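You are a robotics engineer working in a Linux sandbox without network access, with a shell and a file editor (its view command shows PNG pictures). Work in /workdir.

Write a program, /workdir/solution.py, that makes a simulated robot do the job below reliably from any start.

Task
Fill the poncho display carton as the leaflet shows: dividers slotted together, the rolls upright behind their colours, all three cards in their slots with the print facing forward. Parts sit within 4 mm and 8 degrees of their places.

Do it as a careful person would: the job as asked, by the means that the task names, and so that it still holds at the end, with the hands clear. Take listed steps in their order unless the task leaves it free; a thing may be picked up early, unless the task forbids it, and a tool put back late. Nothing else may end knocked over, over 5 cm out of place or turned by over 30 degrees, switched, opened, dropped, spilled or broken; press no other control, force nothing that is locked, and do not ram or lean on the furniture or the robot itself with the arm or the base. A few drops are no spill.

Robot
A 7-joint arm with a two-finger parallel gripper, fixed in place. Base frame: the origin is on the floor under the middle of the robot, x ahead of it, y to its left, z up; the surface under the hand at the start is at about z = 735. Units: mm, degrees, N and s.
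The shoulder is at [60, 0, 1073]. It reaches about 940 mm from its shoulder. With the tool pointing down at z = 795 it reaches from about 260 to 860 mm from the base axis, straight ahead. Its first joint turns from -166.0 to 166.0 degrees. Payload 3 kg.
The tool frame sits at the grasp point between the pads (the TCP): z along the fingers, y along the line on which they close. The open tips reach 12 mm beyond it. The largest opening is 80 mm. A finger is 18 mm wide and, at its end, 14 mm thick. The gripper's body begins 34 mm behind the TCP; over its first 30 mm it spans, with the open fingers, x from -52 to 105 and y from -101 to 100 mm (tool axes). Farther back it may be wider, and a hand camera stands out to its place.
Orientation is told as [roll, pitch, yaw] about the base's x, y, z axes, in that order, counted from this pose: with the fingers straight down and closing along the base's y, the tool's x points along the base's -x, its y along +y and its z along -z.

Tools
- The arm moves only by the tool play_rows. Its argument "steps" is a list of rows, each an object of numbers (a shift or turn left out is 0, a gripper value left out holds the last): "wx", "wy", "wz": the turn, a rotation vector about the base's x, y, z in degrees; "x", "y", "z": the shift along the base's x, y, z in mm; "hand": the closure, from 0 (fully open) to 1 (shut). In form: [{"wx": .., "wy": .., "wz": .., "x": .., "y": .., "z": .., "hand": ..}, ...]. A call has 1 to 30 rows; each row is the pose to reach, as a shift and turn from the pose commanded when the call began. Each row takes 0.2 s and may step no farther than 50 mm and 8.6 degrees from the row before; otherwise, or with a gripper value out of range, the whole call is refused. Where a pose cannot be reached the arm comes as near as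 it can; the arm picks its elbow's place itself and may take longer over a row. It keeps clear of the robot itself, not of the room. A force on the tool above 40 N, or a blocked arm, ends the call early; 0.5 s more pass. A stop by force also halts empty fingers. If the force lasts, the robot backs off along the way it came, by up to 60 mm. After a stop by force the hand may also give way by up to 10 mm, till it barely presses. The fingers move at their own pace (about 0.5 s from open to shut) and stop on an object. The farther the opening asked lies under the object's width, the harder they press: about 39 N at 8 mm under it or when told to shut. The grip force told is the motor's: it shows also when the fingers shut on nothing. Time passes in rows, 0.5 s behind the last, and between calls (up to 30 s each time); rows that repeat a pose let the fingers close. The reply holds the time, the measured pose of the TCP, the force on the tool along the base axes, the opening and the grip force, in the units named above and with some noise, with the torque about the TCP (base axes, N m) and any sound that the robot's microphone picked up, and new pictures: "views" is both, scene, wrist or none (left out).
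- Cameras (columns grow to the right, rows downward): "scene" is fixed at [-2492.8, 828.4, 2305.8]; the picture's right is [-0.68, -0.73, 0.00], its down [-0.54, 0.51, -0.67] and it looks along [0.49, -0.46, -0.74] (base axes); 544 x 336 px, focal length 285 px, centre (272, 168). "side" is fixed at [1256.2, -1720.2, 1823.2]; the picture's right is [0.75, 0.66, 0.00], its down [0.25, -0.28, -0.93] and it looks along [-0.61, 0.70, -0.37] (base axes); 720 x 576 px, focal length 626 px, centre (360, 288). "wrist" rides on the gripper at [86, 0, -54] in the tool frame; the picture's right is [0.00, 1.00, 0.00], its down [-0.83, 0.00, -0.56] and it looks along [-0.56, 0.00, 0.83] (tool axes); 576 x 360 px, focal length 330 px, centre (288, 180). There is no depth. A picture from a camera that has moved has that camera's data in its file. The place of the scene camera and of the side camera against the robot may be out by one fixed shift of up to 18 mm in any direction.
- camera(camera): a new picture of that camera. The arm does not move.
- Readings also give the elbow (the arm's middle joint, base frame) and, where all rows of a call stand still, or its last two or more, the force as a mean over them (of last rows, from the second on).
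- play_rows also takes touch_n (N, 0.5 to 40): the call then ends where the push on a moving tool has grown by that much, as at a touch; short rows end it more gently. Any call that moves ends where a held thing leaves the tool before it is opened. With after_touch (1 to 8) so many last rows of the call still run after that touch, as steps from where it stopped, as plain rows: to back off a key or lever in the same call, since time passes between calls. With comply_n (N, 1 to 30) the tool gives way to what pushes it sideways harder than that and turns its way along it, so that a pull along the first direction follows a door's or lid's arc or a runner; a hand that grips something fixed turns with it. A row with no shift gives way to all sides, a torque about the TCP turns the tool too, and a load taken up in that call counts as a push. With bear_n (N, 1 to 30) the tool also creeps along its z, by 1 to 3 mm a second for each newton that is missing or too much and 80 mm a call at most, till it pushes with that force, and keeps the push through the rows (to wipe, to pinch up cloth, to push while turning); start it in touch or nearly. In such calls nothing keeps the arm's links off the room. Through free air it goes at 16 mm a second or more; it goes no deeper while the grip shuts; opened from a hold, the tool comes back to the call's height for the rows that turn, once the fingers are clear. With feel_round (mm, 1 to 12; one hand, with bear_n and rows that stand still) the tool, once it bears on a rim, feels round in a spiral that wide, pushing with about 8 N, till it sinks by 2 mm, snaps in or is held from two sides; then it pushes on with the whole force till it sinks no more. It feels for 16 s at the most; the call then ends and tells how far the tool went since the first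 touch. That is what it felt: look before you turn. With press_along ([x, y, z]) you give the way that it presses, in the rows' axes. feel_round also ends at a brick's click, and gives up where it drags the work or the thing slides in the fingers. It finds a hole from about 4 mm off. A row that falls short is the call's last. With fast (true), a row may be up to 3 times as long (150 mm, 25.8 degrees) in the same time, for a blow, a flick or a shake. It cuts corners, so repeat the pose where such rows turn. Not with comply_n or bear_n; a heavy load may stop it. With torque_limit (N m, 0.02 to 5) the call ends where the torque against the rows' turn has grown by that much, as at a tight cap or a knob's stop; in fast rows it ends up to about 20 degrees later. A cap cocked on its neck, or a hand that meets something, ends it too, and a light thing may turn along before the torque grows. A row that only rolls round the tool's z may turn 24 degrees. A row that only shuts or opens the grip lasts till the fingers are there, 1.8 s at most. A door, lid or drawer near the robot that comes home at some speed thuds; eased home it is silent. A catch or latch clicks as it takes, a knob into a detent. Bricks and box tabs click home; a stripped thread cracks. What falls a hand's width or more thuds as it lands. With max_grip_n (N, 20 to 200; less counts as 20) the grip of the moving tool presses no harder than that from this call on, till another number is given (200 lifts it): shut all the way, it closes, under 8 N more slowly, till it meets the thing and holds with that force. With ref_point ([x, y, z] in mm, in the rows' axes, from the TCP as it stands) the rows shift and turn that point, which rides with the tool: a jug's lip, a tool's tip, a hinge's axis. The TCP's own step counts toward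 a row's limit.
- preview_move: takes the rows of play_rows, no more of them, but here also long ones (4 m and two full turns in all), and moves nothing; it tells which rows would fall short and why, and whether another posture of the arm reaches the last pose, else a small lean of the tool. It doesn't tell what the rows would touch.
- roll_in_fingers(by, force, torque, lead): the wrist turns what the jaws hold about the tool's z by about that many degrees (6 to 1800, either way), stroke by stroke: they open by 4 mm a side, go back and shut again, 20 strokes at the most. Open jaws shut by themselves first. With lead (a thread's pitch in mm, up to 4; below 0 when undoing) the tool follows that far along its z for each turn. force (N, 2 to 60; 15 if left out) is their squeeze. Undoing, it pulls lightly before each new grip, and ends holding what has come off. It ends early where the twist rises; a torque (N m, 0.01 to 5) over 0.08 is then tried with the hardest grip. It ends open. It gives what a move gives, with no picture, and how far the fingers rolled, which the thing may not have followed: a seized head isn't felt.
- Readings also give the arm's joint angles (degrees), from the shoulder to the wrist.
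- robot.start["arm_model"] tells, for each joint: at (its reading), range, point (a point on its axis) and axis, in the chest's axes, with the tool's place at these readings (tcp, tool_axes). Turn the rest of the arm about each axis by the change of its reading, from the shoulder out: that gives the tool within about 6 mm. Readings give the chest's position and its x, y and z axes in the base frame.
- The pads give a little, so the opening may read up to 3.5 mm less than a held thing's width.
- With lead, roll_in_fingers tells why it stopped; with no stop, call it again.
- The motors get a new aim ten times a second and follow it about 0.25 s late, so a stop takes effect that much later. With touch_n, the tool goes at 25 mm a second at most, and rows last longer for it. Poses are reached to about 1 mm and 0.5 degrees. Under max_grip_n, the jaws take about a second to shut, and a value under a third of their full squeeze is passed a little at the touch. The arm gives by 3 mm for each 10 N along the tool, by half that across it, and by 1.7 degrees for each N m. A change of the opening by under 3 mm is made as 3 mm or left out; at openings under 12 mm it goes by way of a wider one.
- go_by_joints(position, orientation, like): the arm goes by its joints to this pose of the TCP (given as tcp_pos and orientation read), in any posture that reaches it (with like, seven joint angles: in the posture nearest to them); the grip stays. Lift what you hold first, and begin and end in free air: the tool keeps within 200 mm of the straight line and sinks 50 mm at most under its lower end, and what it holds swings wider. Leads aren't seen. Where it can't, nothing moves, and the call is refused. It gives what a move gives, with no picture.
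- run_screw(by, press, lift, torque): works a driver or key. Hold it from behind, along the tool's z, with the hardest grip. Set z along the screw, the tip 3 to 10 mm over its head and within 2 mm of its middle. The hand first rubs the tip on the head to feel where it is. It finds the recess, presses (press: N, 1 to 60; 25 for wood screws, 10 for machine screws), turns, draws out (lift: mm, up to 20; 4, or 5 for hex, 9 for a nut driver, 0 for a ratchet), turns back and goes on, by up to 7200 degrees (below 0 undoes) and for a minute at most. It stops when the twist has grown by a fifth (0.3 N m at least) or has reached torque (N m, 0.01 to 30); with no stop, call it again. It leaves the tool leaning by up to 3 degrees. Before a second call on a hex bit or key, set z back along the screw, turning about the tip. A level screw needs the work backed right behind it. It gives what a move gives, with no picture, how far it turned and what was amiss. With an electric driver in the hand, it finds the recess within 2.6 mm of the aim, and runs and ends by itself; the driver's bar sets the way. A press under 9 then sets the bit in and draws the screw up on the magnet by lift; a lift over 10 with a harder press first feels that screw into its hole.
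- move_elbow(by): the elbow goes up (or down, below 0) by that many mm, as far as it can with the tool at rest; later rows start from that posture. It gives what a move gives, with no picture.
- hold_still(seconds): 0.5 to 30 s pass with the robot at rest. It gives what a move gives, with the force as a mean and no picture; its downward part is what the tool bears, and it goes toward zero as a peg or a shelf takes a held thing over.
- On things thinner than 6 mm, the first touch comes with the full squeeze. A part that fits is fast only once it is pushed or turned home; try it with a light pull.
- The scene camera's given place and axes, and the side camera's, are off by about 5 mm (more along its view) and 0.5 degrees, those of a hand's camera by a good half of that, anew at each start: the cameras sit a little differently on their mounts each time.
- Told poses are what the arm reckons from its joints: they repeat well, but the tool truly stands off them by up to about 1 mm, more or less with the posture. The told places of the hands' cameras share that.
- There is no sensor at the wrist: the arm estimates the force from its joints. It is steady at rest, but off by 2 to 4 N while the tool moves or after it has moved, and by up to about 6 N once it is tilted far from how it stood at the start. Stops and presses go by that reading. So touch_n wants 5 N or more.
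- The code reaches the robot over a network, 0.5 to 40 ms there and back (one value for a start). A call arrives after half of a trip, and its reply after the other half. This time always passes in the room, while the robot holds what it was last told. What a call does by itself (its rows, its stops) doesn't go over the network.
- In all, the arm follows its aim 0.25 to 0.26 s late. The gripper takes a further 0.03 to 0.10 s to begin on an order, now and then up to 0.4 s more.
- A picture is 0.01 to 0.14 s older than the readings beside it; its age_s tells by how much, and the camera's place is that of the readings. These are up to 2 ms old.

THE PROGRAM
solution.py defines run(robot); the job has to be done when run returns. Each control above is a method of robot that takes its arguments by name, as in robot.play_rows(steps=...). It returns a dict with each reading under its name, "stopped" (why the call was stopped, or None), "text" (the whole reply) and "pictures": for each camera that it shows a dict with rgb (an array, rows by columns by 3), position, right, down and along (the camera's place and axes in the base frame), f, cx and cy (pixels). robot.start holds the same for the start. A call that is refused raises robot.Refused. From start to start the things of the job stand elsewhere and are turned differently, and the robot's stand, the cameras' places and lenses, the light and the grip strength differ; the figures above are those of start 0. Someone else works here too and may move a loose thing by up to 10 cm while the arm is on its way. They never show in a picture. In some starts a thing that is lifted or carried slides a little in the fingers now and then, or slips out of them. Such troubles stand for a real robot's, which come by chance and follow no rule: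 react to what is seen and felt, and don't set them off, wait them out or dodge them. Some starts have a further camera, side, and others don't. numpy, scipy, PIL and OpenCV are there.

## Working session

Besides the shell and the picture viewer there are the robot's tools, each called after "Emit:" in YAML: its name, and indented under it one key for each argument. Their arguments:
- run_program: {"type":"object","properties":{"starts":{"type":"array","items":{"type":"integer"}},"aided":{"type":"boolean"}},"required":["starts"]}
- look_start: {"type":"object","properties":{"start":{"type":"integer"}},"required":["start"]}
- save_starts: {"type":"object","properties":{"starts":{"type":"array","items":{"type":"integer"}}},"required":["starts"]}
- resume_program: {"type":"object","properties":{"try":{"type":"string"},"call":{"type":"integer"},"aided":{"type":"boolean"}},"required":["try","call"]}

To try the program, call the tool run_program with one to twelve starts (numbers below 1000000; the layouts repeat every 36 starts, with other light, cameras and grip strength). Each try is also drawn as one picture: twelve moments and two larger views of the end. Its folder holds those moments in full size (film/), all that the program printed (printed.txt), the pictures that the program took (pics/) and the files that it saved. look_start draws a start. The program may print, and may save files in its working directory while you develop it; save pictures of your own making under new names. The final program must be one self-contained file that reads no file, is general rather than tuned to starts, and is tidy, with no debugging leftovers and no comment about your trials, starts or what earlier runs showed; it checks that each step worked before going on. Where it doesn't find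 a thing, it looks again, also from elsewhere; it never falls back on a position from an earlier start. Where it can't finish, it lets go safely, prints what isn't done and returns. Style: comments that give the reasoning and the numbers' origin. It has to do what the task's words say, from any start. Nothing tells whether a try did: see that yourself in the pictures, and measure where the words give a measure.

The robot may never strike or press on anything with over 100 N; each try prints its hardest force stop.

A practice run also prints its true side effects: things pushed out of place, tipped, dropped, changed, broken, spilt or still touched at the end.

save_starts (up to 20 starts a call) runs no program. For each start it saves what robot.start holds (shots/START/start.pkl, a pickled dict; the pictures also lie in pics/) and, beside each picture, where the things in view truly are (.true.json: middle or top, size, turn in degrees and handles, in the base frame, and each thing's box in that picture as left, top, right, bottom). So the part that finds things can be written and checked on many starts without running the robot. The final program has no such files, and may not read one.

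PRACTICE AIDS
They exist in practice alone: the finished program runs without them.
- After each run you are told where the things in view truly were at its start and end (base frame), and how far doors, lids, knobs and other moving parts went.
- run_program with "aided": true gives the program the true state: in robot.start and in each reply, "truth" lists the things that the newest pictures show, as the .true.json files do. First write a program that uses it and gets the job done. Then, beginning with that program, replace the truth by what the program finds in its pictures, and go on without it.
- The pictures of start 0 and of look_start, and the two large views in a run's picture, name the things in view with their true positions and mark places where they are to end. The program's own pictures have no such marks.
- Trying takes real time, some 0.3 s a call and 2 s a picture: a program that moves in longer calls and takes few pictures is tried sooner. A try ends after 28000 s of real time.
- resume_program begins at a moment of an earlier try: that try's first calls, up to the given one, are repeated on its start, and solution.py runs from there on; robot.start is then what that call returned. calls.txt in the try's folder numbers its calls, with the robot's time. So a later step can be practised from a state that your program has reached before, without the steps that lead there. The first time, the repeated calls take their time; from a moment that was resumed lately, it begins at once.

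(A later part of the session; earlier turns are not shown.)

```bash
cd /workdir && cat src/a_base.py
```

```text
"""Fill the poncho display carton as its leaflet shows.

The leaflet's order is kept: the two long dividers, the three short ones slotted over them, the rolls by colour
from left to right (yellow, red, blue, green), the header card, the ONE SIZE card and the NEW card.

The slots leave about half a millimetre of play, and the cameras' told places are several millimetres off. So the
wrist camera is first calibrated on the carton's rim, and the carton is measured anew before each part goes in.
Parts are lowered with a limit on the force, and the depth at which they stop tells whether they are home. A part
that slips out of the fingers is searched for and brought back to where the ordinary steps can take it.

Units are mm, degrees and N. Poses are 4 x 4 matrices in the base frame, unless a comment names another:
  carton  origin on the mat under the carton's middle; u (its x) toward its back, v (its y) to the left
  mat     the same axes, but tied to the mat with its stands; the carton is loose and may move against it
  foot    a part's own frame: origin in the middle of its underside, z up; a sheet's x is its normal
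A "sheet" is a divider or a card, and a "grip" is the tool's pose in a part's foot frame. Sizes of the parts and of
the mat are those of the kit, measured in calibrated pictures and by touch; those of the robot are from its
description and from robot.start["arm_model"].
"""
from collections import Counter, namedtuple
from contextlib import suppress
from functools import partial
from itertools import product
from operator import itemgetter

import cv2
import numpy as np
from scipy.optimize import least_squares
from scipy.spatial import cKDTree
from scipy.spatial.transform import Rotation


class Trouble(Exception):
    """A step did not work out; the text says which."""


class Lost(Trouble):
    """The held thing has left the fingers."""


class Stuck(Trouble):
    """Trying again would not help."""


# ---------------------------------------------------------------- geometry

first = itemgetter(0)


def pose(x=0.0, y=0.0, z=0.0, rx=0.0, ry=0.0, rz=0.0):
    """A pose that is turned about x, y, z in that order, then shifted. Arrays give a stack of poses."""
    values = np.stack(np.broadcast_arrays(x, y, z, rx, ry, rz), -1)
    T = np.zeros((*values.shape[:-1], 4, 4))
    T[..., :3, :3] = Rotation.from_euler('xyz', values[..., 3:], degrees=True).as_matrix()
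    T[..., :3, 3], T[..., 3, 3] = values[..., :3], 1.0
    return T


def apply(T, points):
    return np.asarray(points, float) @ T[:3, :3].T + T[:3, 3]


def inverse(T):
    return np.linalg.inv(T)


def unit(vector):
    return np.asarray(vector, float) / np.linalg.norm(vector)


def wrap(angle, middle=0.0):
    return (angle - middle + 180.0) % 360.0 - 180.0 + middle


def heading(T):
    return np.degrees(np.arctan2(T[1, 0], T[0, 0]))


def raised(T, by):
    return pose(z=by) @ T


def difference(start, goal):
    """The shift and the rotation vector from one pose to another."""
    return goal[:3, 3] - start[:3, 3], Rotation.from_matrix(goal[:3, :3] @ start[:3, :3].T).as_rotvec(degrees=True)


def between(start, goal, part):
    shift, turn = difference(start, goal)
    T = pose(*(start[:3, 3] + part * shift))
    T[:3, :3] = Rotation.from_rotvec(part * turn, degrees=True).as_matrix() @ start[:3, :3]
    return T


def unlike(tool, others, distance):
    """Whether a tool pose differs from all the others by that distance, or by 18 degrees in direction."""
    return all(np.linalg.norm((tool - other)[:3, 3]) > distance or tool[:3, 2] @ other[:3, 2] < 0.95
               for other in others)


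def nearest_on_path(path, T):
    options = []
    for start, goal in zip(path, path[1:]):
        way = goal[:3, 3] - start[:3, 3]
        options.append(between(start, goal, np.clip(way @ (T - start)[:3, 3] / (way @ way + 1e-9), 0, 1)))
    return min(options, key=lambda option: np.linalg.norm((option - T)[:3, 3]))


def shift_grid(half_x, half_y, pitch):
    """A grid of points in the x-y plane, round the origin."""
    x, y = (np.arange(-half, half + pitch / 2, pitch) for half in (half_x, half_y))
    return np.stack([*np.meshgrid(x, y, indexing='ij'), np.zeros((len(x), len(y)))], -1)


# ---------------------------------------------------------------- the arm

DOWN = np.diag([-1.0, 1.0, -1.0, 1.0])          # the tool's pose at orientation [0, 0, 0]
SHOULDER = np.array([60.0, 0.0, 1073.0])
WRIST_IN_TOOL = np.array([0.0, 0.0, -210.4])    # the point of the last axis that is level with the sixth
WRIST_OFFSET, FOREARM, UPPER_ARM = 88.0, 392.8, 326.6
STRETCH_LIMIT = 710.0                           # the two links' length, less a margin for the elbow's stop


def wrist_of(tool):
    """How far the arm has to stretch for a tool pose, and the angles of its last two joints there.

    This takes the fifth joint as straight, so that the arm is a plane triangle. The forearm's axis is set
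    off from that triangle's side by 12 degrees.
    """
    x, y, z = (SHOULDER - tool[:3, 3]) @ tool[:3, :3] - WRIST_IN_TOOL
    aside = np.hypot(x, y) - WRIST_OFFSET
    stretch = np.hypot(aside, z)
    at_wrist = np.arccos(np.clip((FOREARM ** 2 - UPPER_ARM ** 2 + stretch ** 2) / (2 * FOREARM * stretch), -1, 1))
    return stretch, np.degrees(np.arctan2(aside, -z) - at_wrist) - 12.0, wrap(-np.degrees(np.arctan2(y, x)), -45.0)


def reachable(tool):
    """Whether the wrist stays off the robot's own column, and its joints some degrees within their ranges."""
    stretch, sixth, seventh = wrist_of(tool)
    off_base = np.hypot(*apply(tool, WRIST_IN_TOOL)[:2]) > 240.0
    return off_base and 230.0 <= stretch <= STRETCH_LIMIT and -27.0 <= sixth <= 170.0 and -203.0 <= seventh <= 115.0


def within_reach(tool):
    """The pose, drawn toward the shoulder on its level as far as it takes to reach it."""
    inward = unit([*(SHOULDER - tool[:3, 3])[:2], 0.0])
    for distance in range(0, 200, 5):
        nearer = pose(*(distance * inward)) @ tool
        if wrist_of(nearer)[0] <= STRETCH_LIMIT:
            break
    return nearer


def dipped(tool):
    """The pose for a move by the joints. A hand that points ahead has its wrist near a stop, so it is dipped."""
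    lean = np.degrees(np.arccos(np.clip(-tool[2, 2], -1, 1)))
    turned = tool.copy()
    if lean > 48:
        turn = (lean - 30) * unit(np.cross(tool[:3, 2], (0, 0, -1)))
        turned[:3, :3] = Rotation.from_rotvec(turn, degrees=True).as_matrix() @ tool[:3, :3]
    return turned


def hand_boxes(opening):
    """The hand's half on its +y side, as boxes in the tool frame: fingertip, finger, body, camera, wrist."""
    pad = opening / 2
    return np.array([((-9, pad, -8), (9, pad + 15, 12)), ((-11, pad, -34), (11, pad + 24, -8)),
                     ((-52, 0, -120), (33, 101, -34)), ((33, 0, -120), (105, 50, -38)),
                     ((-55, 0, -270), (55, 55, -120))])


def hand_corners(tool, opening):
    half = np.array([corner for box in hand_boxes(opening) for corner in product(*box.T)])
    return apply(tool, np.vstack([half, half * (1, -1, 1)]))


def room_for(tool, opening, points):
    """The least distance from the hand to some points."""
    seen = apply(inverse(tool), points)
    seen[:, 1] = np.abs(seen[:, 1])
    return min(np.linalg.norm(np.maximum(low - seen, seen - high).clip(0), axis=1).min()
               for low, high in hand_boxes(opening))


class Arm:
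    """Moves the tool to poses, watches over what it holds and takes the wrist camera's pictures."""

    def __init__(self, robot):
        self.robot = robot
        self.mount = np.eye(4)      # the wrist camera's true pose against its told one
        self.held_width = None
        self.unreached = []         # poses of which the arm fell short
        self.note(robot.start)
        self.aim = self.tool        # the commanded pose, from which the rows count

    def note(self, reply):
        self.reply = reply
        self.tool = pose(*reply['tcp_pos'], *reply['orientation']) @ DOWN
        self.opening = reply['gripper_width']
        self.stopped = reply.get('stopped')

    def check_hold(self):
        left = 'left the tool' in (self.stopped or '')
        if left:
            self.aim = self.tool
        if self.held_width is not None and (left or self.opening < 0.3 * self.held_width):
            self.held_width = None
            raise Lost('it slipped out of the fingers')

    def move(self, *path, step=40.0, opening=None, rest=0, **options):
        """Go through the poses in straight lines, then rest for some rows. False if the robot stopped on the way."""
        poses, last = [], self.aim
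        for goal in path:
            # A row may step 50 mm and 8.6 degrees, and a call may have 30 rows.
            shift, turn = difference(last, goal)
            count = int(max(np.linalg.norm(shift) / step, np.linalg.norm(turn) / 7.0)) + 1
            poses += [between(last, goal, part) for part in np.arange(1, count + 1) / count]
            last = goal
        poses += [last] * rest
        for index in range(0, len(poses), 30):
            batch, rows = poses[index:index + 30], []
            for T in batch:
                values = np.concatenate(difference(self.aim, T)).tolist()
                rows.append(dict(zip(('x', 'y', 'z', 'wx', 'wy', 'wz'), values)))
                if opening is not None:
                    rows[-1]['hand'] = max(0.0, 1.0 - opening / 80.0)
            self.note(self.robot.play_rows(steps=rows, **options))
            self.aim = nearest_on_path([self.aim] + batch, self.tool) if self.stopped else batch[-1]
            if not self.stopped and np.linalg.norm((self.tool - self.aim)[:3, 3]) > 10.0:
                self.aim, self.stopped = self.tool, 'short of its aim'
                self.unreached.append(batch[-1])
            self.check_hold()
            if self.stopped:
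                return False
        return True

    def swing(self, goal):
        """Go by the joints through free air. This sets the elbow upright, which wanders off in long rows."""
        wrist = apply(goal, WRIST_IN_TOOL) - SHOULDER
        like = [np.degrees(np.arctan2(wrist[1], wrist[0])), 20, 0, 110, 0, 55, wrist_of(goal)[2]]
        turn = Rotation.from_matrix((goal @ DOWN)[:3, :3]).as_euler('xyz', degrees=True)
        try:
            self.note(self.robot.go_by_joints(position=goal[:3, 3].tolist(), orientation=turn.tolist(),
                                              like=[float(angle) for angle in like]))
        except self.robot.Refused:
            log('REFUSED')
            # Go in rows instead, turning the way round that keeps the last joint within its range.
            long_way = abs(like[6] - wrist_of(self.aim)[2]) > 180
            return self.move(between(self.aim, goal, 0.5) @ pose(rz=180 * long_way), goal)
        self.aim = self.tool if self.stopped else goal
        self.check_hold()
        return not self.stopped

    def bear_down(self, shift):
        """Go sideways by a little while pressing down, with twice the error of the force reading."""
        self.note(self.robot.play_rows(steps=[{'x': float(shift[0]), 'y': float(shift[1])}] * 2,
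                                       bear_n=8, press_along=[0, 0, -1]))
        self.aim = self.tool
        self.check_hold()

    def set_jaws(self, opening, squeeze=200):
        """Open or shut at rest; such a row lasts until the fingers are there."""
        self.held_width = None
        if abs(self.opening - opening) > 1.0:
            self.move(rest=1, opening=opening, max_grip_n=squeeze)

    def grasp(self, width, squeeze):
        """Shut the jaws; True if they hold something of that width. The pads give by up to 3.5 mm."""
        self.set_jaws(0, squeeze)
        if max(1.0, width - 4.0) < self.opening < width + 2.0:
            self.held_width = self.opening
        return self.held_width is not None

    def look(self):
        """A wrist picture. It is older than the readings, so the arm first rests for two rows."""
        self.move(rest=2, views='wrist')
        return View(self.reply['pictures']['wrist'], self.tool, self.mount)


# ---------------------------------------------------------------- pictures

CAMERA_IN_TOOL = np.array([86.0, 0.0, -54.0])
CAMERA_TILT = 34.2
RED, GREEN, BLUE = 0, 1, 2


class View:
    """One wrist picture, with the camera's pose.

    Colours are compared as ratios (differences of logarithms), because light and colour cast vary.
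    The 10 levels that are added before each logarithm keep the grain of dark pixels out.
    """

    def __init__(self, picture, tool, mount):
        self.rgb = np.asarray(picture['rgb'], np.float32)
        self.focal = picture['f']
        self.centre = np.array([picture['cx'], picture['cy']]) - 0.5    # counted from the first pixel's middle
        axes = np.array([picture['right'], picture['down'], picture['along']]).T
        self.told = pose(*apply(tool, CAMERA_IN_TOOL))
        self.told[:3, :3] = Rotation.from_matrix(axes).as_matrix()
        self.camera = self.told @ mount

    def project(self, points, camera=None):
        seen = apply(inverse(self.camera if camera is None else camera), points)
        return self.centre + self.focal * seen[..., :2] / np.maximum(seen[..., 2:], 1.0)

    def colours(self, points):
        """The colours at a grid of points; NaN outside the picture."""
        pixels = self.project(points).astype(np.float32)
        flat = pixels.reshape(-1, pixels.shape[-2], 2)
        found = cv2.remap(self.rgb, flat[..., 0], flat[..., 1], cv2.INTER_LINEAR,
                          borderMode=cv2.BORDER_CONSTANT, borderValue=(np.nan,) * 3)
        return found.reshape(*pixels.shape[:-1], 3)

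    def plan(self, frame, half_x, half_y, pitch):
        """The picture as a map of the frame's x-y plane, with the x of its rows and the y of its columns."""
        grid = shift_grid(half_x, half_y, pitch)
        return self.colours(apply(frame, grid)), grid[:, 0, 0], grid[0, :, 1]

    def on_level(self, pixel, z):
        """Where the ray through a pixel meets the level z."""
        ray = self.camera[:3, :3] @ [*((np.asarray(pixel) - self.centre) / self.focal), 1.0]
        return self.camera[:3, 3] + ray * (z - self.camera[2, 3]) / ray[2]


def looking_at(target, yaw, distance, pitch=0.0):
    """The tool pose that has the target in the middle of the wrist picture."""
    tool = pose(rz=yaw) @ pose(ry=pitch) @ DOWN
    tilt = np.radians(CAMERA_TILT)
    spot = CAMERA_IN_TOOL + distance * np.array([-np.sin(tilt), 0.0, np.cos(tilt)])
    tool[:3, 3] = target - tool[:3, :3] @ spot
    return tool


def shifted(image, rows, columns):
    """image[r + rows, c + columns] at each place r, c; 0 beyond the border."""
    move = np.float32([[1, 0, -columns], [0, 1, -rows]])
    return cv2.warpAffine(image, move, image.shape[1::-1])


def fall_along(view, frame, spots, across, along, channel, search):
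    """Where one colour channel falls most steeply across a line, within `search` mm of each of the spots.

    Gives the offsets along `across` and the falls (log ratio over 2.4 mm), 0 where none is seen.
    The profiles are sampled every 0.1 mm, and reach 15 samples beyond the search on each side.
    """
    offsets = np.arange(-search - 1.5, search + 1.55, 0.1)
    grid = (spots[:, None, None] + np.linspace(-1, 1, 7)[:, None, None] * along + offsets[:, None] * across)
    level = view.colours(apply(frame, grid))[..., channel].mean(1)
    whole = np.isfinite(level).all(1)
    level = np.nan_to_num(level)
    slope = -np.gradient(cv2.GaussianBlur(level, (0, 1), 4.0, borderType=cv2.BORDER_REPLICATE), axis=1)
    best = 15 + slope[:, 15:-15].argmax(1)
    index = np.arange(len(spots))
    fall = np.log((level[index, best - 12] + 10) / (level[index, best + 12] + 10))
    inside = (best > 15) & (best < len(offsets) - 16)
    return offsets[best], np.where(whole & inside, fall, 0.0)


# ---------------------------------------------------------------- seeing the carton and the mat

TABLE = 735.0           # the table's height in the base frame
TABLE_TO_MAT = 11.0     # the mat lies on a board
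RIM = 63.0              # the carton's height
# Four edges on the rim keep their contrast in any light: the outer ones of the white strips in the long walls,
# where blue falls, and of the brown liner in the short walls, where red falls toward the green skin.
# The liner's spots leave out the places where the dividers meet it.
WHITE_EDGE, LINER_EDGE = 82.0, 111.3
Edge = namedtuple('Edge', 'spots across channel')
RIM_EDGES = ([Edge([(side * WHITE_EDGE, v, RIM) for v in range(-105, 106, 10)], (side, 0, 0), BLUE)
              for side in (-1, 1)]
             + [Edge([(u, side * LINER_EDGE, RIM) for u in (-70, -60, -50, -40, -13, -4, 4, 13, 40, 50, 60, 70)],
                     (0, side, 0), RED) for side in (-1, 1)])
# The mat's front and left edges, where the wooden board gives way to blue.
MAT_EDGES = [Edge([(-181.5, v, 0) for v in range(10, 401, 15)], (1, 0, 0), RED),
             Edge([(u, 415.0, 0) for u in range(-170, 101, 15)], (0, -1, 0), RED)]


def spot_carton(view, rim_z):
    """The carton frame, roughly: the place and turn at which the weakest of the rim's four edges shows best."""
    middle = view.on_level(view.centre, rim_z)
    matches, pitch = [], 2.0
    for yaw in range(0, 180, 2):
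        frame = pose(*middle, rz=yaw)
        colours, x, y = view.plan(frame, 400, 400, pitch)
        level = np.log(colours + 10)
        blue, green = level[..., BLUE].copy(), level[..., GREEN] - level[..., RED]
        score = np.inf
        for side in (-1, 1):
            # Each contrast is averaged along its wall, over 210 and 140 mm.
            white = np.clip(np.nan_to_num(blue - shifted(blue, 2 * side, 0)), -0.5, 0.5)
            white = cv2.dilate(cv2.blur(white, (105, 1)), np.ones((3, 1)))
            liner = np.clip(np.nan_to_num(green - shifted(green, 0, -2 * side)), -0.5, 0.5)
            liner = cv2.dilate(cv2.blur(liner, (1, 71)), np.ones((1, 3)))
            score = np.minimum(score, np.minimum(shifted(white, side * (WHITE_EDGE - 2) / pitch, 0),
                                                 shifted(liner, 0, side * (LINER_EDGE + 2) / pitch)))
        row, column = np.unravel_index(score.argmax(), score.shape)
        matches.append((score[row, column], frame @ pose(x[row], y[column], -RIM)))
    carton = max(matches, key=first)[1]
    # The rim looks the same from behind; the carton's front is the side toward the robot.
    return carton if carton[:2, 0] @ carton[:2, 3] > 0 else carton @ pose(rz=180)


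def edge_marks(view, frame, edges, search):
    """Pixels where an edge shows with a contrast of a quarter or more, each with its edge's point and direction."""
    marks = []
    for spots, across, channel in edges:
        spots, across = np.array(spots, float), np.array(across)
        along = np.abs(across[[1, 0, 2]])
        offset, fall = fall_along(view, frame, spots, across, 4.0 * along, channel, search)
        pixels = view.project(apply(frame, spots + offset[:, None] * across))
        marks += [(*pixel, *spot, *along) for pixel, spot in zip(pixels[fall > 0.25], spots[fall > 0.25])]
    return np.array(marks).reshape(-1, 8)


def mark_errors(view, camera, frame, marks):
    """How many pixels each mark lies beside its edge."""
    start = view.project(apply(frame, marks[:, 2:5]), camera)
    way = view.project(apply(frame, marks[:, 2:5] + marks[:, 5:]), camera) - start
    off = marks[:, :2] - start
    return (way[:, 0] * off[:, 1] - way[:, 1] * off[:, 0]) / np.linalg.norm(way, axis=1)


def fit_edges(view, frame, edges, searches, free_height=False):
    """The frame whose edges fit one picture, sought ever more narrowly, and how many marks agree with it.

    The count is that of the edges along x or of those along y, whichever is less. The loss is a robust one,
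    as fingers and parts hide stretches of the edges.
    """
    for search in searches:
        marks = edge_marks(view, frame, edges, search)
        if len(marks) < 12:
            return frame, 0

        def moved(p):
            return frame @ pose(p[0], p[1], p[3] * free_height, rz=p[2])

        fit = least_squares(lambda p: np.r_[mark_errors(view, view.camera, moved(p), marks), 0.02 * p],
                            np.zeros(4), loss='soft_l1', f_scale=0.3)
        frame = moved(fit.x)
    return frame, int(marks[np.abs(fit.fun[:-4]) < 0.8, 5:7].sum(0).min())


def fit_mount(views, cartons):
    """The camera's true place on its mount, the carton frame and the median error, from several views of the rim."""
    marks = [edge_marks(view, carton, RIM_EDGES, 1.5) for view, carton in zip(views, cartons)]

    def unpack(p):
        return pose(*p[:6]), cartons[0] @ pose(*p[6:9], rz=p[9])

    def errors(p):
        mount, carton = unpack(p)
        return np.concatenate([mark_errors(view, view.told @ mount, carton, seen)
                               for view, seen in zip(views, marks)])

    fit = least_squares(errors, np.zeros(10), loss='soft_l1', f_scale=0.3)
    fit = least_squares(errors, fit.x, loss='cauchy', f_scale=0.4)
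    return *unpack(fit.x), np.median(np.abs(fit.fun))
```

```bash
cd /workdir && cat src/b_find.py src/b2_fallen.py
```

```text
# ---------------------------------------------------------------- the rolls

ROLL_RADIUS, ROLL_HEIGHT = 23.0, 100.0
CAP_HEIGHT = 97.8       # the edge of the black cap, which is 12 mm across, on the roll's domed top
ROLL_GRIP = 78.0        # over the label, and high enough for the fingertips to stay out of the cells
ROLL_OUTLINE = np.array([(radius * np.cos(angle), radius * np.sin(angle), z)
                         for radius, z in (*((23, z) for z in (0, 15, 30, 45, 60, 74, 87)), (15, 96), (5, 100))
                         for angle in np.radians(np.arange(0, 360, 15))])
# Each colour's hue, and how far a colour cast may shift it; in the order of the marks on the carton's front.
HUES = {'yellow': (47, 17), 'red': (357, 20), 'blue': (220, 30), 'green': (125, 45)}
Roll = namedtuple('Roll', 'colour place tint')
Cell = namedtuple('Cell', 'name colour place')
# The dividers make cells of 53 mm on the carton's floor, which is 4 mm thick.
CELLS = [Cell(f'{row} {colour} roll', colour, (u, v, 4.0))
         for colour, v in zip(HUES, (79.5, 26.5, -26.5, -79.5))
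         for row, u in (('back', 53.0), ('middle', 0.0), ('front', -53.0))]


def colour_name(rgb):
    hue = cv2.cvtColor(np.float32([[rgb]]), cv2.COLOR_RGB2HSV)[0, 0, 0]
    return next((name for name, (middle, spread) in HUES.items() if abs(wrap(hue - middle)) < spread), None)


def tint_of(rgb):
    """A colour without its brightness."""
    level = rgb.mean(-1, keepdims=True)
    return (rgb - level) / (level + 3)


def find_rolls(view, ground, half_x, half_y):
    """The rolls that stand on the ground frame's x-y plane: black caps with one colour all round them."""
    frame = ground @ pose(z=CAP_HEIGHT)
    colours, x, y = view.plan(frame, half_x + 14, half_y + 14, 1.0)
    chroma = np.nan_to_num(np.ptp(colours, axis=2))
    angles = np.radians(np.arange(0, 360, 30))
    circle = np.c_[np.cos(angles), np.sin(angles)]
    spokes = np.c_[circle, np.zeros(len(circle))]
    # Two of the twelve points on the ring, 10 mm from the middle, may lie in a glint.
    ring = np.sort([shifted(chroma, *(10.0 * way)) for way in circle], axis=0)[2]
    score = cv2.blur((ring - cv2.blur(chroma, (5, 5))) / (ring + 30), (3, 3))
    rolls = []
    while score.max() > 0.3:
        row, column = np.unravel_index(score.argmax(), score.shape)
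        cv2.circle(score, (int(column), int(row)), 15, 0, -1)
        middle = np.array([x[row], y[column], 0.0])
        round_cap = np.nan_to_num(view.colours(apply(frame, middle + 10.0 * spokes)))
        names = [colour_name(rgb) for rgb in round_cap]
        colour = max(HUES, key=names.count)
        if names.count(colour) < 10:
            continue
        # Centre on the cap's edge, which lies where the brightness has risen half way along each spoke.
        radii = np.arange(1.5, 10.5, 0.1)
        for _ in range(2):
            level = np.nan_to_num(view.colours(apply(frame, middle + spokes[:, None] * radii[:, None])).max(2))
            half = (level[:, :5].mean(1) + level[:, -5:].mean(1)) / 2
            edge = radii[0] + 0.1 * (level < half[:, None]).sum(1)
            middle = middle + 2 * (edge[:, None] * spokes).mean(0)
        dark = level[:, 0].mean() < 0.7 * np.median(level[:, -1])
        if dark and 4.2 < edge.mean() < 7.5 and edge.std() < 1.0:
            rolls.append(Roll(colour, apply(ground, middle), np.median(tint_of(round_cap), 0)))
    return rolls


def roll_shows(view, roll):
    """Whether the cap and the colour round it lie where they should; this also works at a flat angle."""
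    sideways = 11.0 * unit(np.cross(roll.place - view.camera[:3, 3], (0, 0, 1)))
    cap, *beside = np.nan_to_num(view.colours(roll.place + [0, 0, CAP_HEIGHT] + np.outer((0, -1, 1), sideways)))
    return all(colour_name(rgb) == roll.colour and np.ptp(cap) < 0.5 * np.ptp(rgb) for rgb in beside)


# ---------------------------------------------------------------- the dividers and cards

def patch(half, low, high, middles=(0,), pitch=3.0):
    """A grid of points in a sheet's plane: from low to high, and `half` to each side of the middles."""
    return np.array([(0, middle + y, z) for middle in middles
                     for y in np.linspace(-half, half, int(2 * half / pitch) + 1)
                     for z in np.linspace(low, high, int((high - low) / pitch) + 1)])


THICKNESS = 3.0
TAB_HEIGHT = 30.0       # of the header card's tab; also the depth of the slots for the cards
RAIL = 12.0             # the height of a stand: two rails, 16 mm wide in all, with a gap of 4 mm
# tab:    the length of the foot
# depths: how far under the top edge to grip, the best first; the fingertips have to stay over the rim
# stand:  the foot frame in its stand, against the mat, and rail: that stand's length
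# seat:   the foot frame in the carton, against the carton
# holes:  points in the slits or beside the tab, and ink: points in the print; they tell which way round it lies
Sheet = namedtuple('Sheet', 'name length height tab depths stand rail seat holes ink')
LONG = 221, 120, patch(1.5, 32, 52, (-53, 0, 53), 1.5)
SHORT = 154, 140, patch(1.5, 4, 24, (-26.5, 26.5), 1.5)
# In the order in which they stand on the mat, from the front, so that none hides the next one.
DIVIDERS = [Sheet(name, length, 56, length, (20, 14), pose(-155 + 43.1 * k, 275), rail,
                  pose(u, v, 4, rz=turn), holes, ())
            for k, (name, (length, rail, holes), u, v, turn) in enumerate((
                ('back long divider', LONG, 26.5, 0, 0),
                ('front long divider', LONG, -26.5, 0, 0),
                ('left short divider', SHORT, 0, 53, -90),
                ('middle short divider', SHORT, 0, 0, -90),
                ('right short divider', SHORT, 0, -53, -90)))]
# The cards stand with their print to the front, so they go into their slots without being turned.
CARDS = [Sheet('header card', 220, 122, 160, (24, 18, 12), pose(116, 275), 120, pose(84, 0, RIM - TAB_HEIGHT),
               patch(10, 5, 25, (-95, 95)), patch(25, 85, 105)),
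         Sheet('ONE SIZE card', 52, 66, 52, (8,), pose(69, 220), 40, pose(-84, -55, RIM - TAB_HEIGHT),
               (), patch(9, 42, 57)),
         Sheet('NEW card', 52, 66, 52, (8,), pose(69, 330), 40, pose(-84, 55, RIM - TAB_HEIGHT),
               (), patch(18, 42, 57))]


def is_card(sheet):
    return len(sheet.ink) > 0


def edge_of(sheet, height):
    return np.linspace((0, -sheet.length / 2, height), (0, sheet.length / 2, height), 23)


def face_of(sheet):
    face = patch(sheet.length / 2, 0, sheet.height, pitch=4)
    return face[(np.abs(face[:, 1]) <= sheet.tab / 2) | (face[:, 2] >= TAB_HEIGHT)]


def outline_score(view, foot, sheet, shifts, gap, leaning=True):
    """How clearly the ends and the top edge of an upright sheet show, for each shift (x, y, 0) of it.

    The sheet is seen from -x. Colours are compared `gap` mm to either side of each edge, and the contrasts are
    multiplied, so that every edge has to show. With `leaning`, the shift along x is that of the top alone.
    """
    def contrast(points, across):
        share = np.ones_like(points)
        if leaning:
            share[:, 0] = points[:, 2] / sheet.height
        spots = shifts[..., None, :] * share + points
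        inner, outer = (np.log(view.colours(apply(foot, spots + way * gap * np.array(across))) + 10)
                        for way in (-1, 1))
        return np.nan_to_num(np.abs(inner - outer).max(-1)).clip(0, 0.6).mean(-1)

    # The ends are judged on the tab where there is one; else near the top, which no neighbour hides.
    heights = (6.0, 26.0) if sheet.tab < sheet.length else (sheet.height - 22, sheet.height - 3)
    score = 1.0
    for side in (-1, 1):
        end, corner = side * sheet.tab / 2, side * sheet.length / 2
        score = score * contrast(np.linspace(*((-THICKNESS / 2, end, z) for z in heights), 8), (0, side, 0))
        score = score * contrast(np.linspace(*((THICKNESS / 2, part * corner, sheet.height)
                                               for part in (0.4, 0.9)), 8), (1, 0, 0))
    return score ** 0.25


def peak(grid, score):
    """The middle of the highest hill of a score over a grid, and its height."""
    top = np.unravel_index(score.argmax(), score.shape)
    weight = np.maximum(score - 0.8 * score[top], 0) * (np.linalg.norm(grid - grid[top], axis=-1) < 3.0) + 1e-12
    return (grid * weight[..., None]).sum((0, 1)) / weight.sum(), score[top]


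# ---------------------------------------------------------------- seeing what has fallen
# A fallen part may lie any way, so many guesses at its pose are held against pictures from all sides.
# A guess is a frame in the part's middle, with y along its length; for a sheet, x is its normal.
# A score judges a stack of guesses from 0 to 1; it forgives errors of about `gap` mm.

def scatter(rng, places, length, width):
    """Guesses in the mat frame at places on its plan: flat, steep, sloping or on end.

    They rest on the mat, on the stands, on the carton or on the rolls; the likelier ways are drawn more often.
    """
    count = len(places)
    lean = rng.choice((0, 0, 45, 90, 90, 135), count) + rng.normal(0, 14, count)
    slope = rng.normal(0, rng.choice((4, 20), count)) + 90 * (rng.random(count) < 0.06)
    turn = rng.choice((0, 180), count) + rng.normal(0, rng.choice((5, 90), count))
    support = rng.choice((0, 0, 0, 10, 10, 10, 62, 62, 100), count)
    guesses = pose(*places.T, rx=slope, rz=turn) @ pose(ry=lean)
    guesses[:, 2, 3] = np.abs(guesses[:, 2, 1:3]) @ (length, width) / 2 + support
    return guesses


def vary(rng, guesses, amounts):
    """The guesses, moved at random: most along their length and about it, which shows least."""
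    steps = rng.normal(size=(len(guesses), 6)) * (0.6, 1.2, 0.6, 0.5, 1.5, 0.5)
    return guesses @ pose(*(steps.T * amounts))


def climb(rng, score, guesses, gaps):
    """Breed the best guesses, judged ever more finely; gives the winner and its score."""
    def rate(guesses, gap):
        return np.concatenate([score(guesses[index:index + 5000], gap) for index in range(0, len(guesses), 5000)])

    for stage, gap in enumerate(gaps):
        # Of guesses that are alike only the best goes on, so that one false hill can't crowd out the others.
        guesses = guesses[np.argsort(-rate(guesses, gap))]
        niches = np.round(guesses[:, :3, 1:] * (2, 2, 1 / 15)).astype(int)
        guesses = guesses[np.sort(np.unique(niches, axis=0, return_index=True)[1])[:max(20, 2500 >> stage)]]
        for _ in range(5 + 2 * stage):
            brood = vary(rng, np.repeat(guesses, 16, 0), np.tile(np.linspace(0, gap, 16), len(guesses)))
            scores = rate(brood, gap).reshape(-1, 16)
            guesses = brood[16 * np.arange(len(guesses)) + scores.argmax(1)]
    return guesses[scores.max(1).argmax()], scores.max()


def look_up(view, image, middles, axes, points):
    """The image's values at points given along each guess's axes; NaN outside the picture."""
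    turn = view.camera[:3, :3].astype(np.float32)
    seen = np.float32(points) @ (np.float32(axes) @ turn) + np.float32(middles - view.camera[:3, 3])[:, None] @ turn
    pixels = seen[..., :2] * (view.focal / np.maximum(seen[..., 2:], 1)) + view.centre
    return cv2.remap(image, np.float32(pixels), None, cv2.INTER_LINEAR,
                     borderMode=cv2.BORDER_CONSTANT, borderValue=(np.nan,) * 4)


def likeness(view, tint):
    """How well each pixel's tint agrees: 1 up to 35 % off, as light and shade make it, and 0 from 60 % on."""
    off = np.linalg.norm(tint_of(view.rgb) - tint, axis=2) / max(np.linalg.norm(tint), 0.3)
    return np.float32(2.4 - 4 * off).clip(0, 1)


def blank_out(image, view, points):
    """Make the outline of some points count neither for a guess nor against it."""
    cv2.fillConvexPoly(image, cv2.convexHull(np.int32(np.round(view.project(points)))), (np.nan,) * 4)


def sheet_score(views, sheet, tints, panels, leaflet):
    """A score for a sheet: each of its four edges has to show, with the sheet's tint on the inner side.

    Stands and table are as brown as a divider, so edges that known panels explain count only a third.
    The leaflet is as white as a card and shows pictures of all parts, so it is left out.
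    """
    images = []
    for view in views:
        unexplained = np.ones(view.rgb.shape[:2], np.uint8)
        cv2.polylines(unexplained, np.int32(np.round(view.project(panels))), True, 0)
        images.append(cv2.merge([np.log(view.rgb[..., RED] + 10), np.log(view.rgb[..., BLUE] + 10),
                                 cv2.distanceTransform(unexplained, cv2.DIST_L2, 3).clip(0, 50),
                                 np.max([likeness(view, tint) for tint in tints], 0)]))
        blank_out(images[-1], view, leaflet)
    half = np.array([sheet.length, sheet.height]) / 2
    face = np.array([(x * sheet.tab / 2, y * half[1], 0) for x in (-0.8, -0.4, 0, 0.4, 0.8) for y in (-0.6, 0, 0.6)])

    def score(guesses, gap):
        middles, axes = guesses[:, :3, 3], guesses[:, :3, [1, 2, 0]].transpose(0, 2, 1)
        count = 4 if gap > 6 else 8
        spread = (np.arange(count) + 0.5) / count * 2 - 1
        total = 1.0
        for out, way in ((1, -1), (1, 1), (0, -1), (0, 1)):     # the foot, the top and the two ends
            along, outward, length = axes[:, 1 - out], way * axes[:, out], half[1 - out]
            centres = middles + half[out] * outward
            if sheet.tab < sheet.length and (out, way) == (1, -1):
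                length = sheet.tab / 2
            elif sheet.tab < sheet.length and out == 0:
                centres, length = centres + TAB_HEIGHT / 2 * along, length - TAB_HEIGHT / 2
            points = [(length * part, step, 0) for step in (-gap, gap) for part in spread]
            found, weights = 0.0, 0.7       # the head start marks down an edge that few pictures show
            for view, image in zip(views, images):
                # Compare across the edge as this camera sees it; a picture that sees the sheet edge-on counts little.
                across = np.cross(along, view.camera[:3, 3] - centres)
                across /= np.linalg.norm(across, axis=1, keepdims=True)
                facing, thick = (across * outward).sum(1), THICKNESS * np.abs((across * axes[:, 2]).sum(1))
                across *= np.sign(facing)[:, None]
                inner, outer = np.split(look_up(view, image, centres + across * thick[:, None] / 2,
                                                np.stack([along, across, outward], 1), points), 2, 1)
                fresh = ((inner[..., 2] + outer[..., 2] - 2 * gap - 2) / 3).clip(0.35, 1)
                edge = fresh * inner[..., 3] * (np.abs(inner - outer)[..., :2].mean(-1) / 0.2).clip(0, 1)
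                weight = ((np.abs(facing) * half[out] + thick) / (3 * gap + 4)).clip(0, 1)
                found = found + weight * np.nan_to_num(edge).mean(1)
                weights = weights + weight * np.isfinite(edge).mean(1)
            total = total * (0.1 + found / weights)
        # Print and slits may take up three tenths of the face.
        alike = np.stack([look_up(view, image, middles, axes, face)[..., 3] for view, image in zip(views, images)])
        alike = np.nansum(alike, (0, 2)) / (np.isfinite(alike).sum((0, 2)) + 1)
        return total ** 0.25 * np.minimum(alike / 0.7, 1) ** 2
    return score


def right_way_round(views, sheet, middle):
    """Of the four ways in which a sheet fits its outline, the foot frame whose holes and print are seen best."""
    def evidence(foot, view):
        sight = unit(apply(inverse(foot), view.camera[:3, 3]) - (0, 0, sheet.height / 2))[0]
        plain = np.median(np.log(view.colours(apply(foot, patch(sheet.tab / 2 - 4, 6, sheet.height - 4))) + 10), 0)

        def oddness(points):
            return np.abs(np.log(view.colours(apply(foot, points)) + 10) - plain).mean(1).clip(0, 0.5).mean()

        # Print that is due but shows no more than grain does speaks against that way.
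        holes = oddness(sheet.holes) if len(sheet.holes) else 0.0
        ink = oddness(sheet.ink) - 0.06 if is_card(sheet) and sight < 0 else 0.0
        return np.nan_to_num(sight ** 2 * (holes + ink))

    feet = [middle @ pose(rx=over, rz=turn) @ pose(z=-sheet.height / 2) for over in (0, 180) for turn in (0, 180)]
    log('WAYS', np.array([sum(evidence(foot, view) for view in views) for foot in feet]))
    return max(feet, key=lambda foot: sum(evidence(foot, view) for view in views))


def roll_patches(gap):
    """Points (along, across, toward the camera) on a roll's two coloured bands, on its label and round it.

    The label reaches from 19 to 57 mm over the foot, which tells the foot from the top.
    """
    def skin(heights, inset=gap):
        return [(z - 50, (ROLL_RADIUS - inset) * np.sin(angle), (ROLL_RADIUS - inset) * np.cos(angle))
                for z in heights for angle in np.radians((-80, -40, 0, 40, 80))]

    round_it = [(z - 50, side * (ROLL_RADIUS + gap), 0) for z in (10, 68, 80) for side in (-1, 1)]
    ends = [(-50 - gap, 0, ROLL_RADIUS + gap), (-50 - gap, 0, -ROLL_RADIUS - gap), (50 + gap, 0, 0)]
    return skin((1 + gap, 18 - gap)), skin((59 + gap, 87 - gap)), skin((19 + gap, 57 - gap), 0), round_it + ends


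def roll_score(views, tint, known):
    """A score for a roll: its tint on both bands, and neither on the label nor round it. Known rolls are left out."""
    masks = []
    for view in views:
        masks.append(likeness(view, tint))
        for outline in known:
            blank_out(masks[-1], view, outline)

    def score(guesses, gap):
        patches = roll_patches(gap)
        member = np.repeat(np.eye(4), [len(points) for points in patches], 0)
        middles, along = guesses[:, :3, 3], guesses[:, :3, 1]
        right, seen = 0.0, 4.0      # the head start marks down a patch that few pictures show
        for view, mask in zip(views, masks):
            across = np.cross(view.camera[:3, 3] - middles, along)
            across /= np.linalg.norm(across, axis=1, keepdims=True)
            axes = np.stack([along, across, np.cross(along, across)], 1)
            found = look_up(view, mask, middles, axes, np.vstack(patches))
            right = right + np.nan_to_num(np.abs(found - member[:, 2:].sum(1))) @ member
            seen = seen + np.isfinite(found) @ member
        return (right / seen).prod(1)
    return score
```

```bash
cd /workdir && sed -n 1,290p src/c_job.py
```

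```text
# ---------------------------------------------------------------- the workplace

TRAVEL = 230.0      # the TCP's height over the mat on its way: a held roll then passes 50 mm over those that stand
# In the mat frame: the front of the first stand, the board's front and sides, and the table's front.
FRONT_RAIL, BOARD_FRONT, BOARD_SIDE, TABLE_FRONT = -163.0, -185.0, 421.0, -225.0
CARTON_DEPTH, CARTON_WIDTH = 180.0, 230.0
RIM_OUTLINE = np.array([(u, side * CARTON_WIDTH / 2, RIM) for side in (-1, 1) for u in range(-90, 91, 10)]
                       + [(side * CARTON_DEPTH / 2, v, RIM) for side in (-1, 1) for v in range(-110, 111, 10)])
# The leaflet stands behind the mat and leans back by 30 degrees.
LEAFLET = np.array([(167 + 0.58 * z, v, z) for v in range(-210, 211, 15) for z in range(0, 200, 15)])


class Workplace:
    """Knows where things are, and moves the hand among them."""

    def __init__(self, robot):
        self.arm = Arm(robot)
        self.carton = self.mat = None
        self.rolls = []         # those that stand on the mat
        self.fallen = []        # the foot frames of those that don't
        self.done = []          # the names of the parts that are in the carton
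        self.tints = {}         # how each part's colour looks in this light
        self.put_back = None    # a function that puts the held part safely away
        self.travel = TRAVEL

    def at_travel_height(self, tool):
        return within_reach(raised(dipped(tool), max(0.0, self.carton[2, 3] + self.travel - tool[2, 3])))

    def approachable(self, tool):
        """Whether the arm can come down to a pose from travel height without its last joint running out."""
        high = self.at_travel_height(tool)
        (*_, before), (*_, after) = wrist_of(high), wrist_of(tool)
        return (reachable(high) and reachable(raised(tool, 40)) and abs(after - before) < 90 and -195 < after < 108
                and unlike(tool, self.arm.unreached, 100))

    def move(self, *path, **options):
        """A move that nothing should stop."""
        if not self.arm.move(*path, **options):
            raise Trouble(f'the arm was {self.arm.stopped}')

    def go(self, tool):
        """Up, across and down to a pose in free air."""
        arm = self.arm
        if arm.aim[2, 3] < self.carton[2, 3] + self.travel - 15:
            self.move(self.at_travel_height(arm.aim))
        high = self.at_travel_height(tool)
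        if not arm.swing(high):
            raise Trouble(f'the arm was {arm.stopped}')
        if tool[2, 3] < high[2, 3] - 1:
            self.move(tool, touch_n=15)

    def let_go(self, opening):
        self.arm.set_jaws(opening)
        self.move(within_reach(raised(self.arm.aim, 40)), step=12)
        self.travel = TRAVEL

    def look_at(self, frame, point, yaw, distance, pitch=0.0):
        self.go(looking_at(apply(frame, point), heading(frame) + yaw, distance, pitch))
        return self.arm.look()

    def on_plan(self, frame):
        """A frame's u and v on the mat."""
        return (inverse(self.mat) @ frame)[:2, 3]

    def empty_cells(self):
        return [cell for cell in CELLS if cell.name not in self.done]

    def roll_outlines(self, but=None):
        places = ([roll.place for roll in self.rolls if roll is not but]
                  + [apply(self.carton, cell.place) for cell in CELLS if cell.name in self.done])
        return ([place + ROLL_OUTLINE for place in places]
                + [apply(foot, ROLL_OUTLINE) for foot in self.fallen if foot is not but])

    def obstacles(self, but=None):
        """Points on all that a hand may meet when it works from above."""
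        return np.vstack([apply(self.mat, LEAFLET), apply(self.carton, RIM_OUTLINE), *self.roll_outlines(but)])

    def panels(self, but=None):
        """The carton's walls, the edges of board and table, the rails and the sheets: foot frame, length, height."""
        panels = ([(self.carton @ pose(u), CARTON_WIDTH, RIM) for u in (-90, -79, 79, 90)]
                  + [(self.carton @ pose(0, v, rz=90), CARTON_DEPTH, RIM) for v in (-113, 113)]
                  + [(self.mat @ pose(BOARD_FRONT, z=-TABLE_TO_MAT), 2 * BOARD_SIDE, TABLE_TO_MAT),
                     (self.mat @ pose(TABLE_FRONT, z=-TABLE_TO_MAT - 30), 1000, 30)])
        for sheet in DIVIDERS + CARDS:
            panels += [(self.mat @ sheet.stand @ pose(u), sheet.rail, RAIL) for u in (-8, 8)]
            if sheet is not but:
                foot = self.carton @ sheet.seat if sheet.name in self.done else self.mat @ sheet.stand
                panels.append((foot, sheet.length, sheet.height))
        return panels

    def clutter(self, but=None):
        """Points on all that a hand may meet when it comes in low; too close for a finger to fit between."""
        return np.vstack([self.obstacles(but), *(apply(foot, patch(length / 2, height % 11, height, pitch=11))
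                                                 for foot, length, height in self.panels(but))])

    def room(self, tool, opening, clutter):
        """How far the hand stays from the clutter, the board and the table; 0 out of reach."""
        u, v, z = apply(inverse(self.mat), hand_corners(tool, opening)).T
        off_board = np.max([z, BOARD_FRONT - u, np.abs(v) - BOARD_SIDE], 0)
        off_ground = np.minimum(off_board, np.maximum(z + TABLE_TO_MAT, TABLE_FRONT - u)).min()
        return min(off_ground, room_for(tool, opening, clutter)) if off_ground > 0 and reachable(tool) else 0.0

    def free_spot(self, footprint, grip, opening, clutter):
        """A frame well within the mat, near the robot, with room for a held thing and for the hand."""
        taken = cKDTree(clutter[:, :2])
        places = product(range(-145, 110, 25), range(-380, 200, 20), range(-180, 180, 30))
        for u, v, turn in sorted(places, key=lambda p: np.linalg.norm(apply(self.mat, (*p[:2], 0))) + abs(p[2])):
            spot, on_mat = self.mat @ pose(u, v, rz=turn), apply(pose(u, v, rz=turn), footprint)
            if (-175 < on_mat[:, 0].min() and on_mat[:, 0].max() < 130 and on_mat[:, 1].min() > -400
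                    and taken.query(apply(spot, footprint)[:, :2])[0].min() > 16
                    and self.room(spot @ grip, opening, clutter) > 6 and self.approachable(spot @ grip)):
                return spot
        raise Trouble('there is no room on the mat')

    def find_carton(self):
        """Find the carton from where the hand is, or else along an arc round the robot."""
        arm, rim_z = self.arm, TABLE + TABLE_TO_MAT + RIM
        azimuth = np.degrees(np.arctan2(arm.tool[1, 3], arm.tool[0, 3]))
        for turn in (None, 0, 30, -30, 60, -60):
            if turn is not None:
                arm.swing(looking_at(apply(pose(rz=azimuth + turn), [610, 0, rim_z]), azimuth + turn, 460, 10))
            view = arm.look()
            carton, agree = fit_edges(view, spot_carton(view, rim_z), RIM_EDGES, (5.0, 2.0), True)
            log('spot', agree)
            if agree >= 16:     # two thirds of the marks on the short walls
                self.carton = carton
                return
        raise Trouble('the carton was not found')

    def calibrate(self):
        """Measure the camera's mount and the carton together.

        The hand turns and tilts between the views: an error of the mount turns with it, the carton doesn't.
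        If the carton is moved meanwhile the views disagree, and it begins anew.
        """
        for _ in range(3):
            self.find_carton()
            views, cartons = [], []
            for point, yaw, distance, pitch in (((0, 0), -60, 280, 0), ((0, 90), 0, 300, 0), ((0, -90), 0, 300, 0),
                                                ((-110, 0), 90, 300, 0), ((50, 0), 90, 300, 0), ((0, 0), 90, 270, 30),
                                                ((0, 0), 180, 280, 0), ((0, 0), 180, 260, 20)):
                view = self.look_at(self.carton, (*point, RIM), yaw, distance, pitch)
                carton, agree = fit_edges(view, self.carton, RIM_EDGES, (8.0, 3.0, 1.5), True)
                if agree >= 12:
                    views.append(view)
                    cartons.append(carton)
            if len(views) >= 6:
                mount, carton, error = fit_mount(views, cartons)
                log('cal', len(views), error, mount[:3, 3], carton[:3, 3], heading(carton))
                if error < 0.4:     # pixels, which are about a millimetre each
                    self.arm.mount, self.carton = mount, carton
                    return
        raise Trouble('the views of the carton do not agree')

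    def follow_carton(self, view, guess):
        """Measure the carton near a guess; True if a third of the short walls shows, as a held part hides much."""
        carton, agree = fit_edges(view, guess, RIM_EDGES, (4.0, 1.5))
        log('track', agree, (inverse(self.carton) @ carton)[:2, 3], heading(inverse(self.carton) @ carton))
        if agree >= 8:
            self.carton = carton
        return agree >= 8

    def check_carton(self, yaw):
        """Measure the carton anew, and search for it if it has been moved.

        The hand is turned as it will be for the next step, so that the arm's own errors are much the same.
        """
        for _ in range(2):
            for distance, pitch in ((300, 0), (400, 25)):
                if self.follow_carton(self.look_at(self.carton, (0, 0, RIM), yaw, distance, pitch), self.carton):
                    return
            for side in (0, 60, -60):
                view = self.look_at(self.carton, (0, side, RIM), yaw, 450, 25)
                if self.follow_carton(view, spot_carton(view, self.carton[2, 3] + RIM)):
                    log('CARTON MOVED')
                    break
        raise Trouble('the carton was not found')

    def find_mat(self, guess):
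        """Measure the mat by its front and left edges; gives the picture, which shows the stands.

        If the edges aren't near the guess, the sheets in their stands are sought from higher up for a better one.
        """
        waiting = [sheet for sheet in DIVIDERS + CARDS if sheet.name not in self.done]
        grid = shift_grid(120, 120, 2.0)

        def match(view, mat):
            shift, clarity = peak(grid, sum(outline_score(view, mat @ sheet.stand, sheet, grid, 2.0, False)
                                            for sheet in waiting))
            return clarity, mat @ pose(*shift)

        self.arm.set_jaws(80)
        for pitch in (0, 10, 20):
            view = self.look_at(guess, (-50, 275, 56), 0, 335, pitch / 2)
            mat, agree = fit_edges(view, guess, MAT_EDGES, (12.0, 2.0))
            log('rack', (inverse(guess) @ mat)[:3, 3], agree)
            if agree >= 10:     # half of the marks on the left edge
                self.mat = mat
                return view
            view = self.look_at(guess, (-40, 275, 56), 0, 450, pitch)
            guess = max((match(view, guess @ pose(rz=turn)) for turn in range(-20, 21, 2)), key=first)[1]
        raise Trouble('the stands were not found')

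    def learn_tints(self, view):
        """Note the sheets' tints while they are in their stands, in case one has to be searched for."""
        def tint(sheet):
            face = patch(0.4 * sheet.length, 0.6 * sheet.height, 0.9 * sheet.height)
            return np.nanmedian(tint_of(view.colours(apply(self.mat @ sheet.stand, face))), 0)

        brown = np.median([tint(sheet) for sheet in DIVIDERS], 0)
        self.tints.update({sheet.name: tint(sheet) if is_card(sheet) else brown for sheet in DIVIDERS + CARDS})


# ---------------------------------------------------------------- fitting the dividers and cards
# The force reading is off by up to 4 N in motion, so a touch is taken at 7 to 9 N, well under what harms card.

class SheetWork(Workplace):
    """Takes sheets from their stands by their faces and puts them into their slots."""

    def see_sheet(self, sheet, foot, reach):
        """The frame, shifted along its y by up to `reach` to where the sheet stands; None if it is not there."""
        self.arm.set_jaws(80)
        for distance, pitch in ((260, 0), (300, 12)):
            view = self.look_at(foot, (0, 0, sheet.height), 0, distance, pitch)
            grid = shift_grid(3 + sheet.height / 15, reach, 0.4)    # it may lean by 4 degrees in its gap
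            shift, clarity = peak(grid, outline_score(view, foot, sheet, grid, 1.0))
            log('sheet', sheet.name.replace(' ', '_'), shift, clarity)
            if clarity > 0.28:      # about half of the contrast that counts in full
                return foot @ pose(0, shift[1])
        return None

    def plan_grip(self, sheet, foot):
        """The grip nearest to the middle and to upright with which the arm reaches both the stand and the slot.

        Where reach is short, the hand tilts toward the robot in the sheet's plane, and the sheet is leaned as far
        as its stand allows. The last divider is always leaned, to keep the hand off the header card behind it.
        Gives the grip, the foot frame so leaned, and which way the hand is turned.
        """
        seat, obstacles = self.carton @ sheet.seat, self.obstacles()
        leans = (-3.5,) if sheet is DIVIDERS[-1] else (0.0, -2.5)
        options = [(tilt + shift / 3 - lean - depth / 2 + (side < 0), tilt, shift, lean, depth, side)
                   for tilt in range(0, 48, 3) for shift in range(0, sheet.length // 2 - 12, 6)
                   for lean in leans for depth in sheet.depths for side in (90, -90)]
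        for _, tilt, shift, lean, depth, side in sorted(options):
            grip = pose(0, -shift, sheet.height - depth, rx=tilt) @ pose(rz=side) @ DOWN
            leaning = foot @ pose(ry=lean)
            tools = leaning @ grip, raised(seat @ grip, 24)     # the last 24 mm may be left to press_home
            if (all(reachable(raised(tool, up)) for tool in tools for up in (0, 25))
                    and all(room_for(tool, THICKNESS, obstacles) > 2 for tool in tools)
                    and room_for(grip, 20, edge_of(sheet, sheet.height)) > 3):
                log('grip', sheet.name, tilt, side, lean, shift, depth)
                return grip, leaning, side
        raise Trouble(f'the {sheet.name} is out of reach')

    def take_sheet(self, sheet, foot):
        """Grip a sheet and draw it out of its stand; gives the grip and which way the hand is turned."""
        arm = self.arm
        grip, foot, side = self.plan_grip(sheet, foot)
        tool = foot @ grip
        # Wide enough for a leaning sheet, and narrow enough to pass between the dividers, 43 mm apart.
        arm.set_jaws(18 + sheet.height / 5 if is_card(sheet) else 22)
        # To the last divider, and from it, the hand passes 15 mm farther in front of the header card.
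        aside = pose(*(foot[:3, 0] * (-15 if sheet is DIVIDERS[-1] else 0)))
        above = tool @ pose(z=-46)
        self.go(within_reach(aside @ tool @ pose(z=-70)))
        self.move(aside @ above, above, tool, touch_n=8)
        if not arm.grasp(THICKNESS, 40):
            raise Trouble(f'the fingers missed the {sheet.name}')
        # The pads centre the sheet between them; in its plane, the hand's measured error stays in the grip.
        shift, turn = difference(grip, inverse(foot) @ arm.tool)
        grip = pose(0, *(grip[1:3, 3] + shift[1:]), rx=turn[0]) @ pose(*-grip[:3, 3]) @ grip
        self.travel = TRAVEL + sheet.height / 3
        self.put_back = partial(self.put_in_stand, sheet, grip)
        self.move(foot @ pose(z=RAIL + 4) @ inverse(foot) @ tool, step=6)
        self.move(within_reach(aside @ foot @ pose(z=40) @ inverse(foot) @ tool), step=15)
        return grip, side

    def settle(self, standing):
        """Lower the held sheet onto its foot; gives how far over the pose the hand then stands.

        A sheet that hangs askew is turned square in the fingers by this, but its corner sticks and
        stops each push after a few degrees. So the push is renewed until the hand sinks no more.
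        """
        arm = self.arm
        self.go(raised(standing, 45))
        for _ in range(10):
            level = arm.tool[2, 3]
            arm.move(raised(standing, (arm.tool - standing)[2, 3] + 3), raised(standing, -12), step=3, touch_n=12)
```

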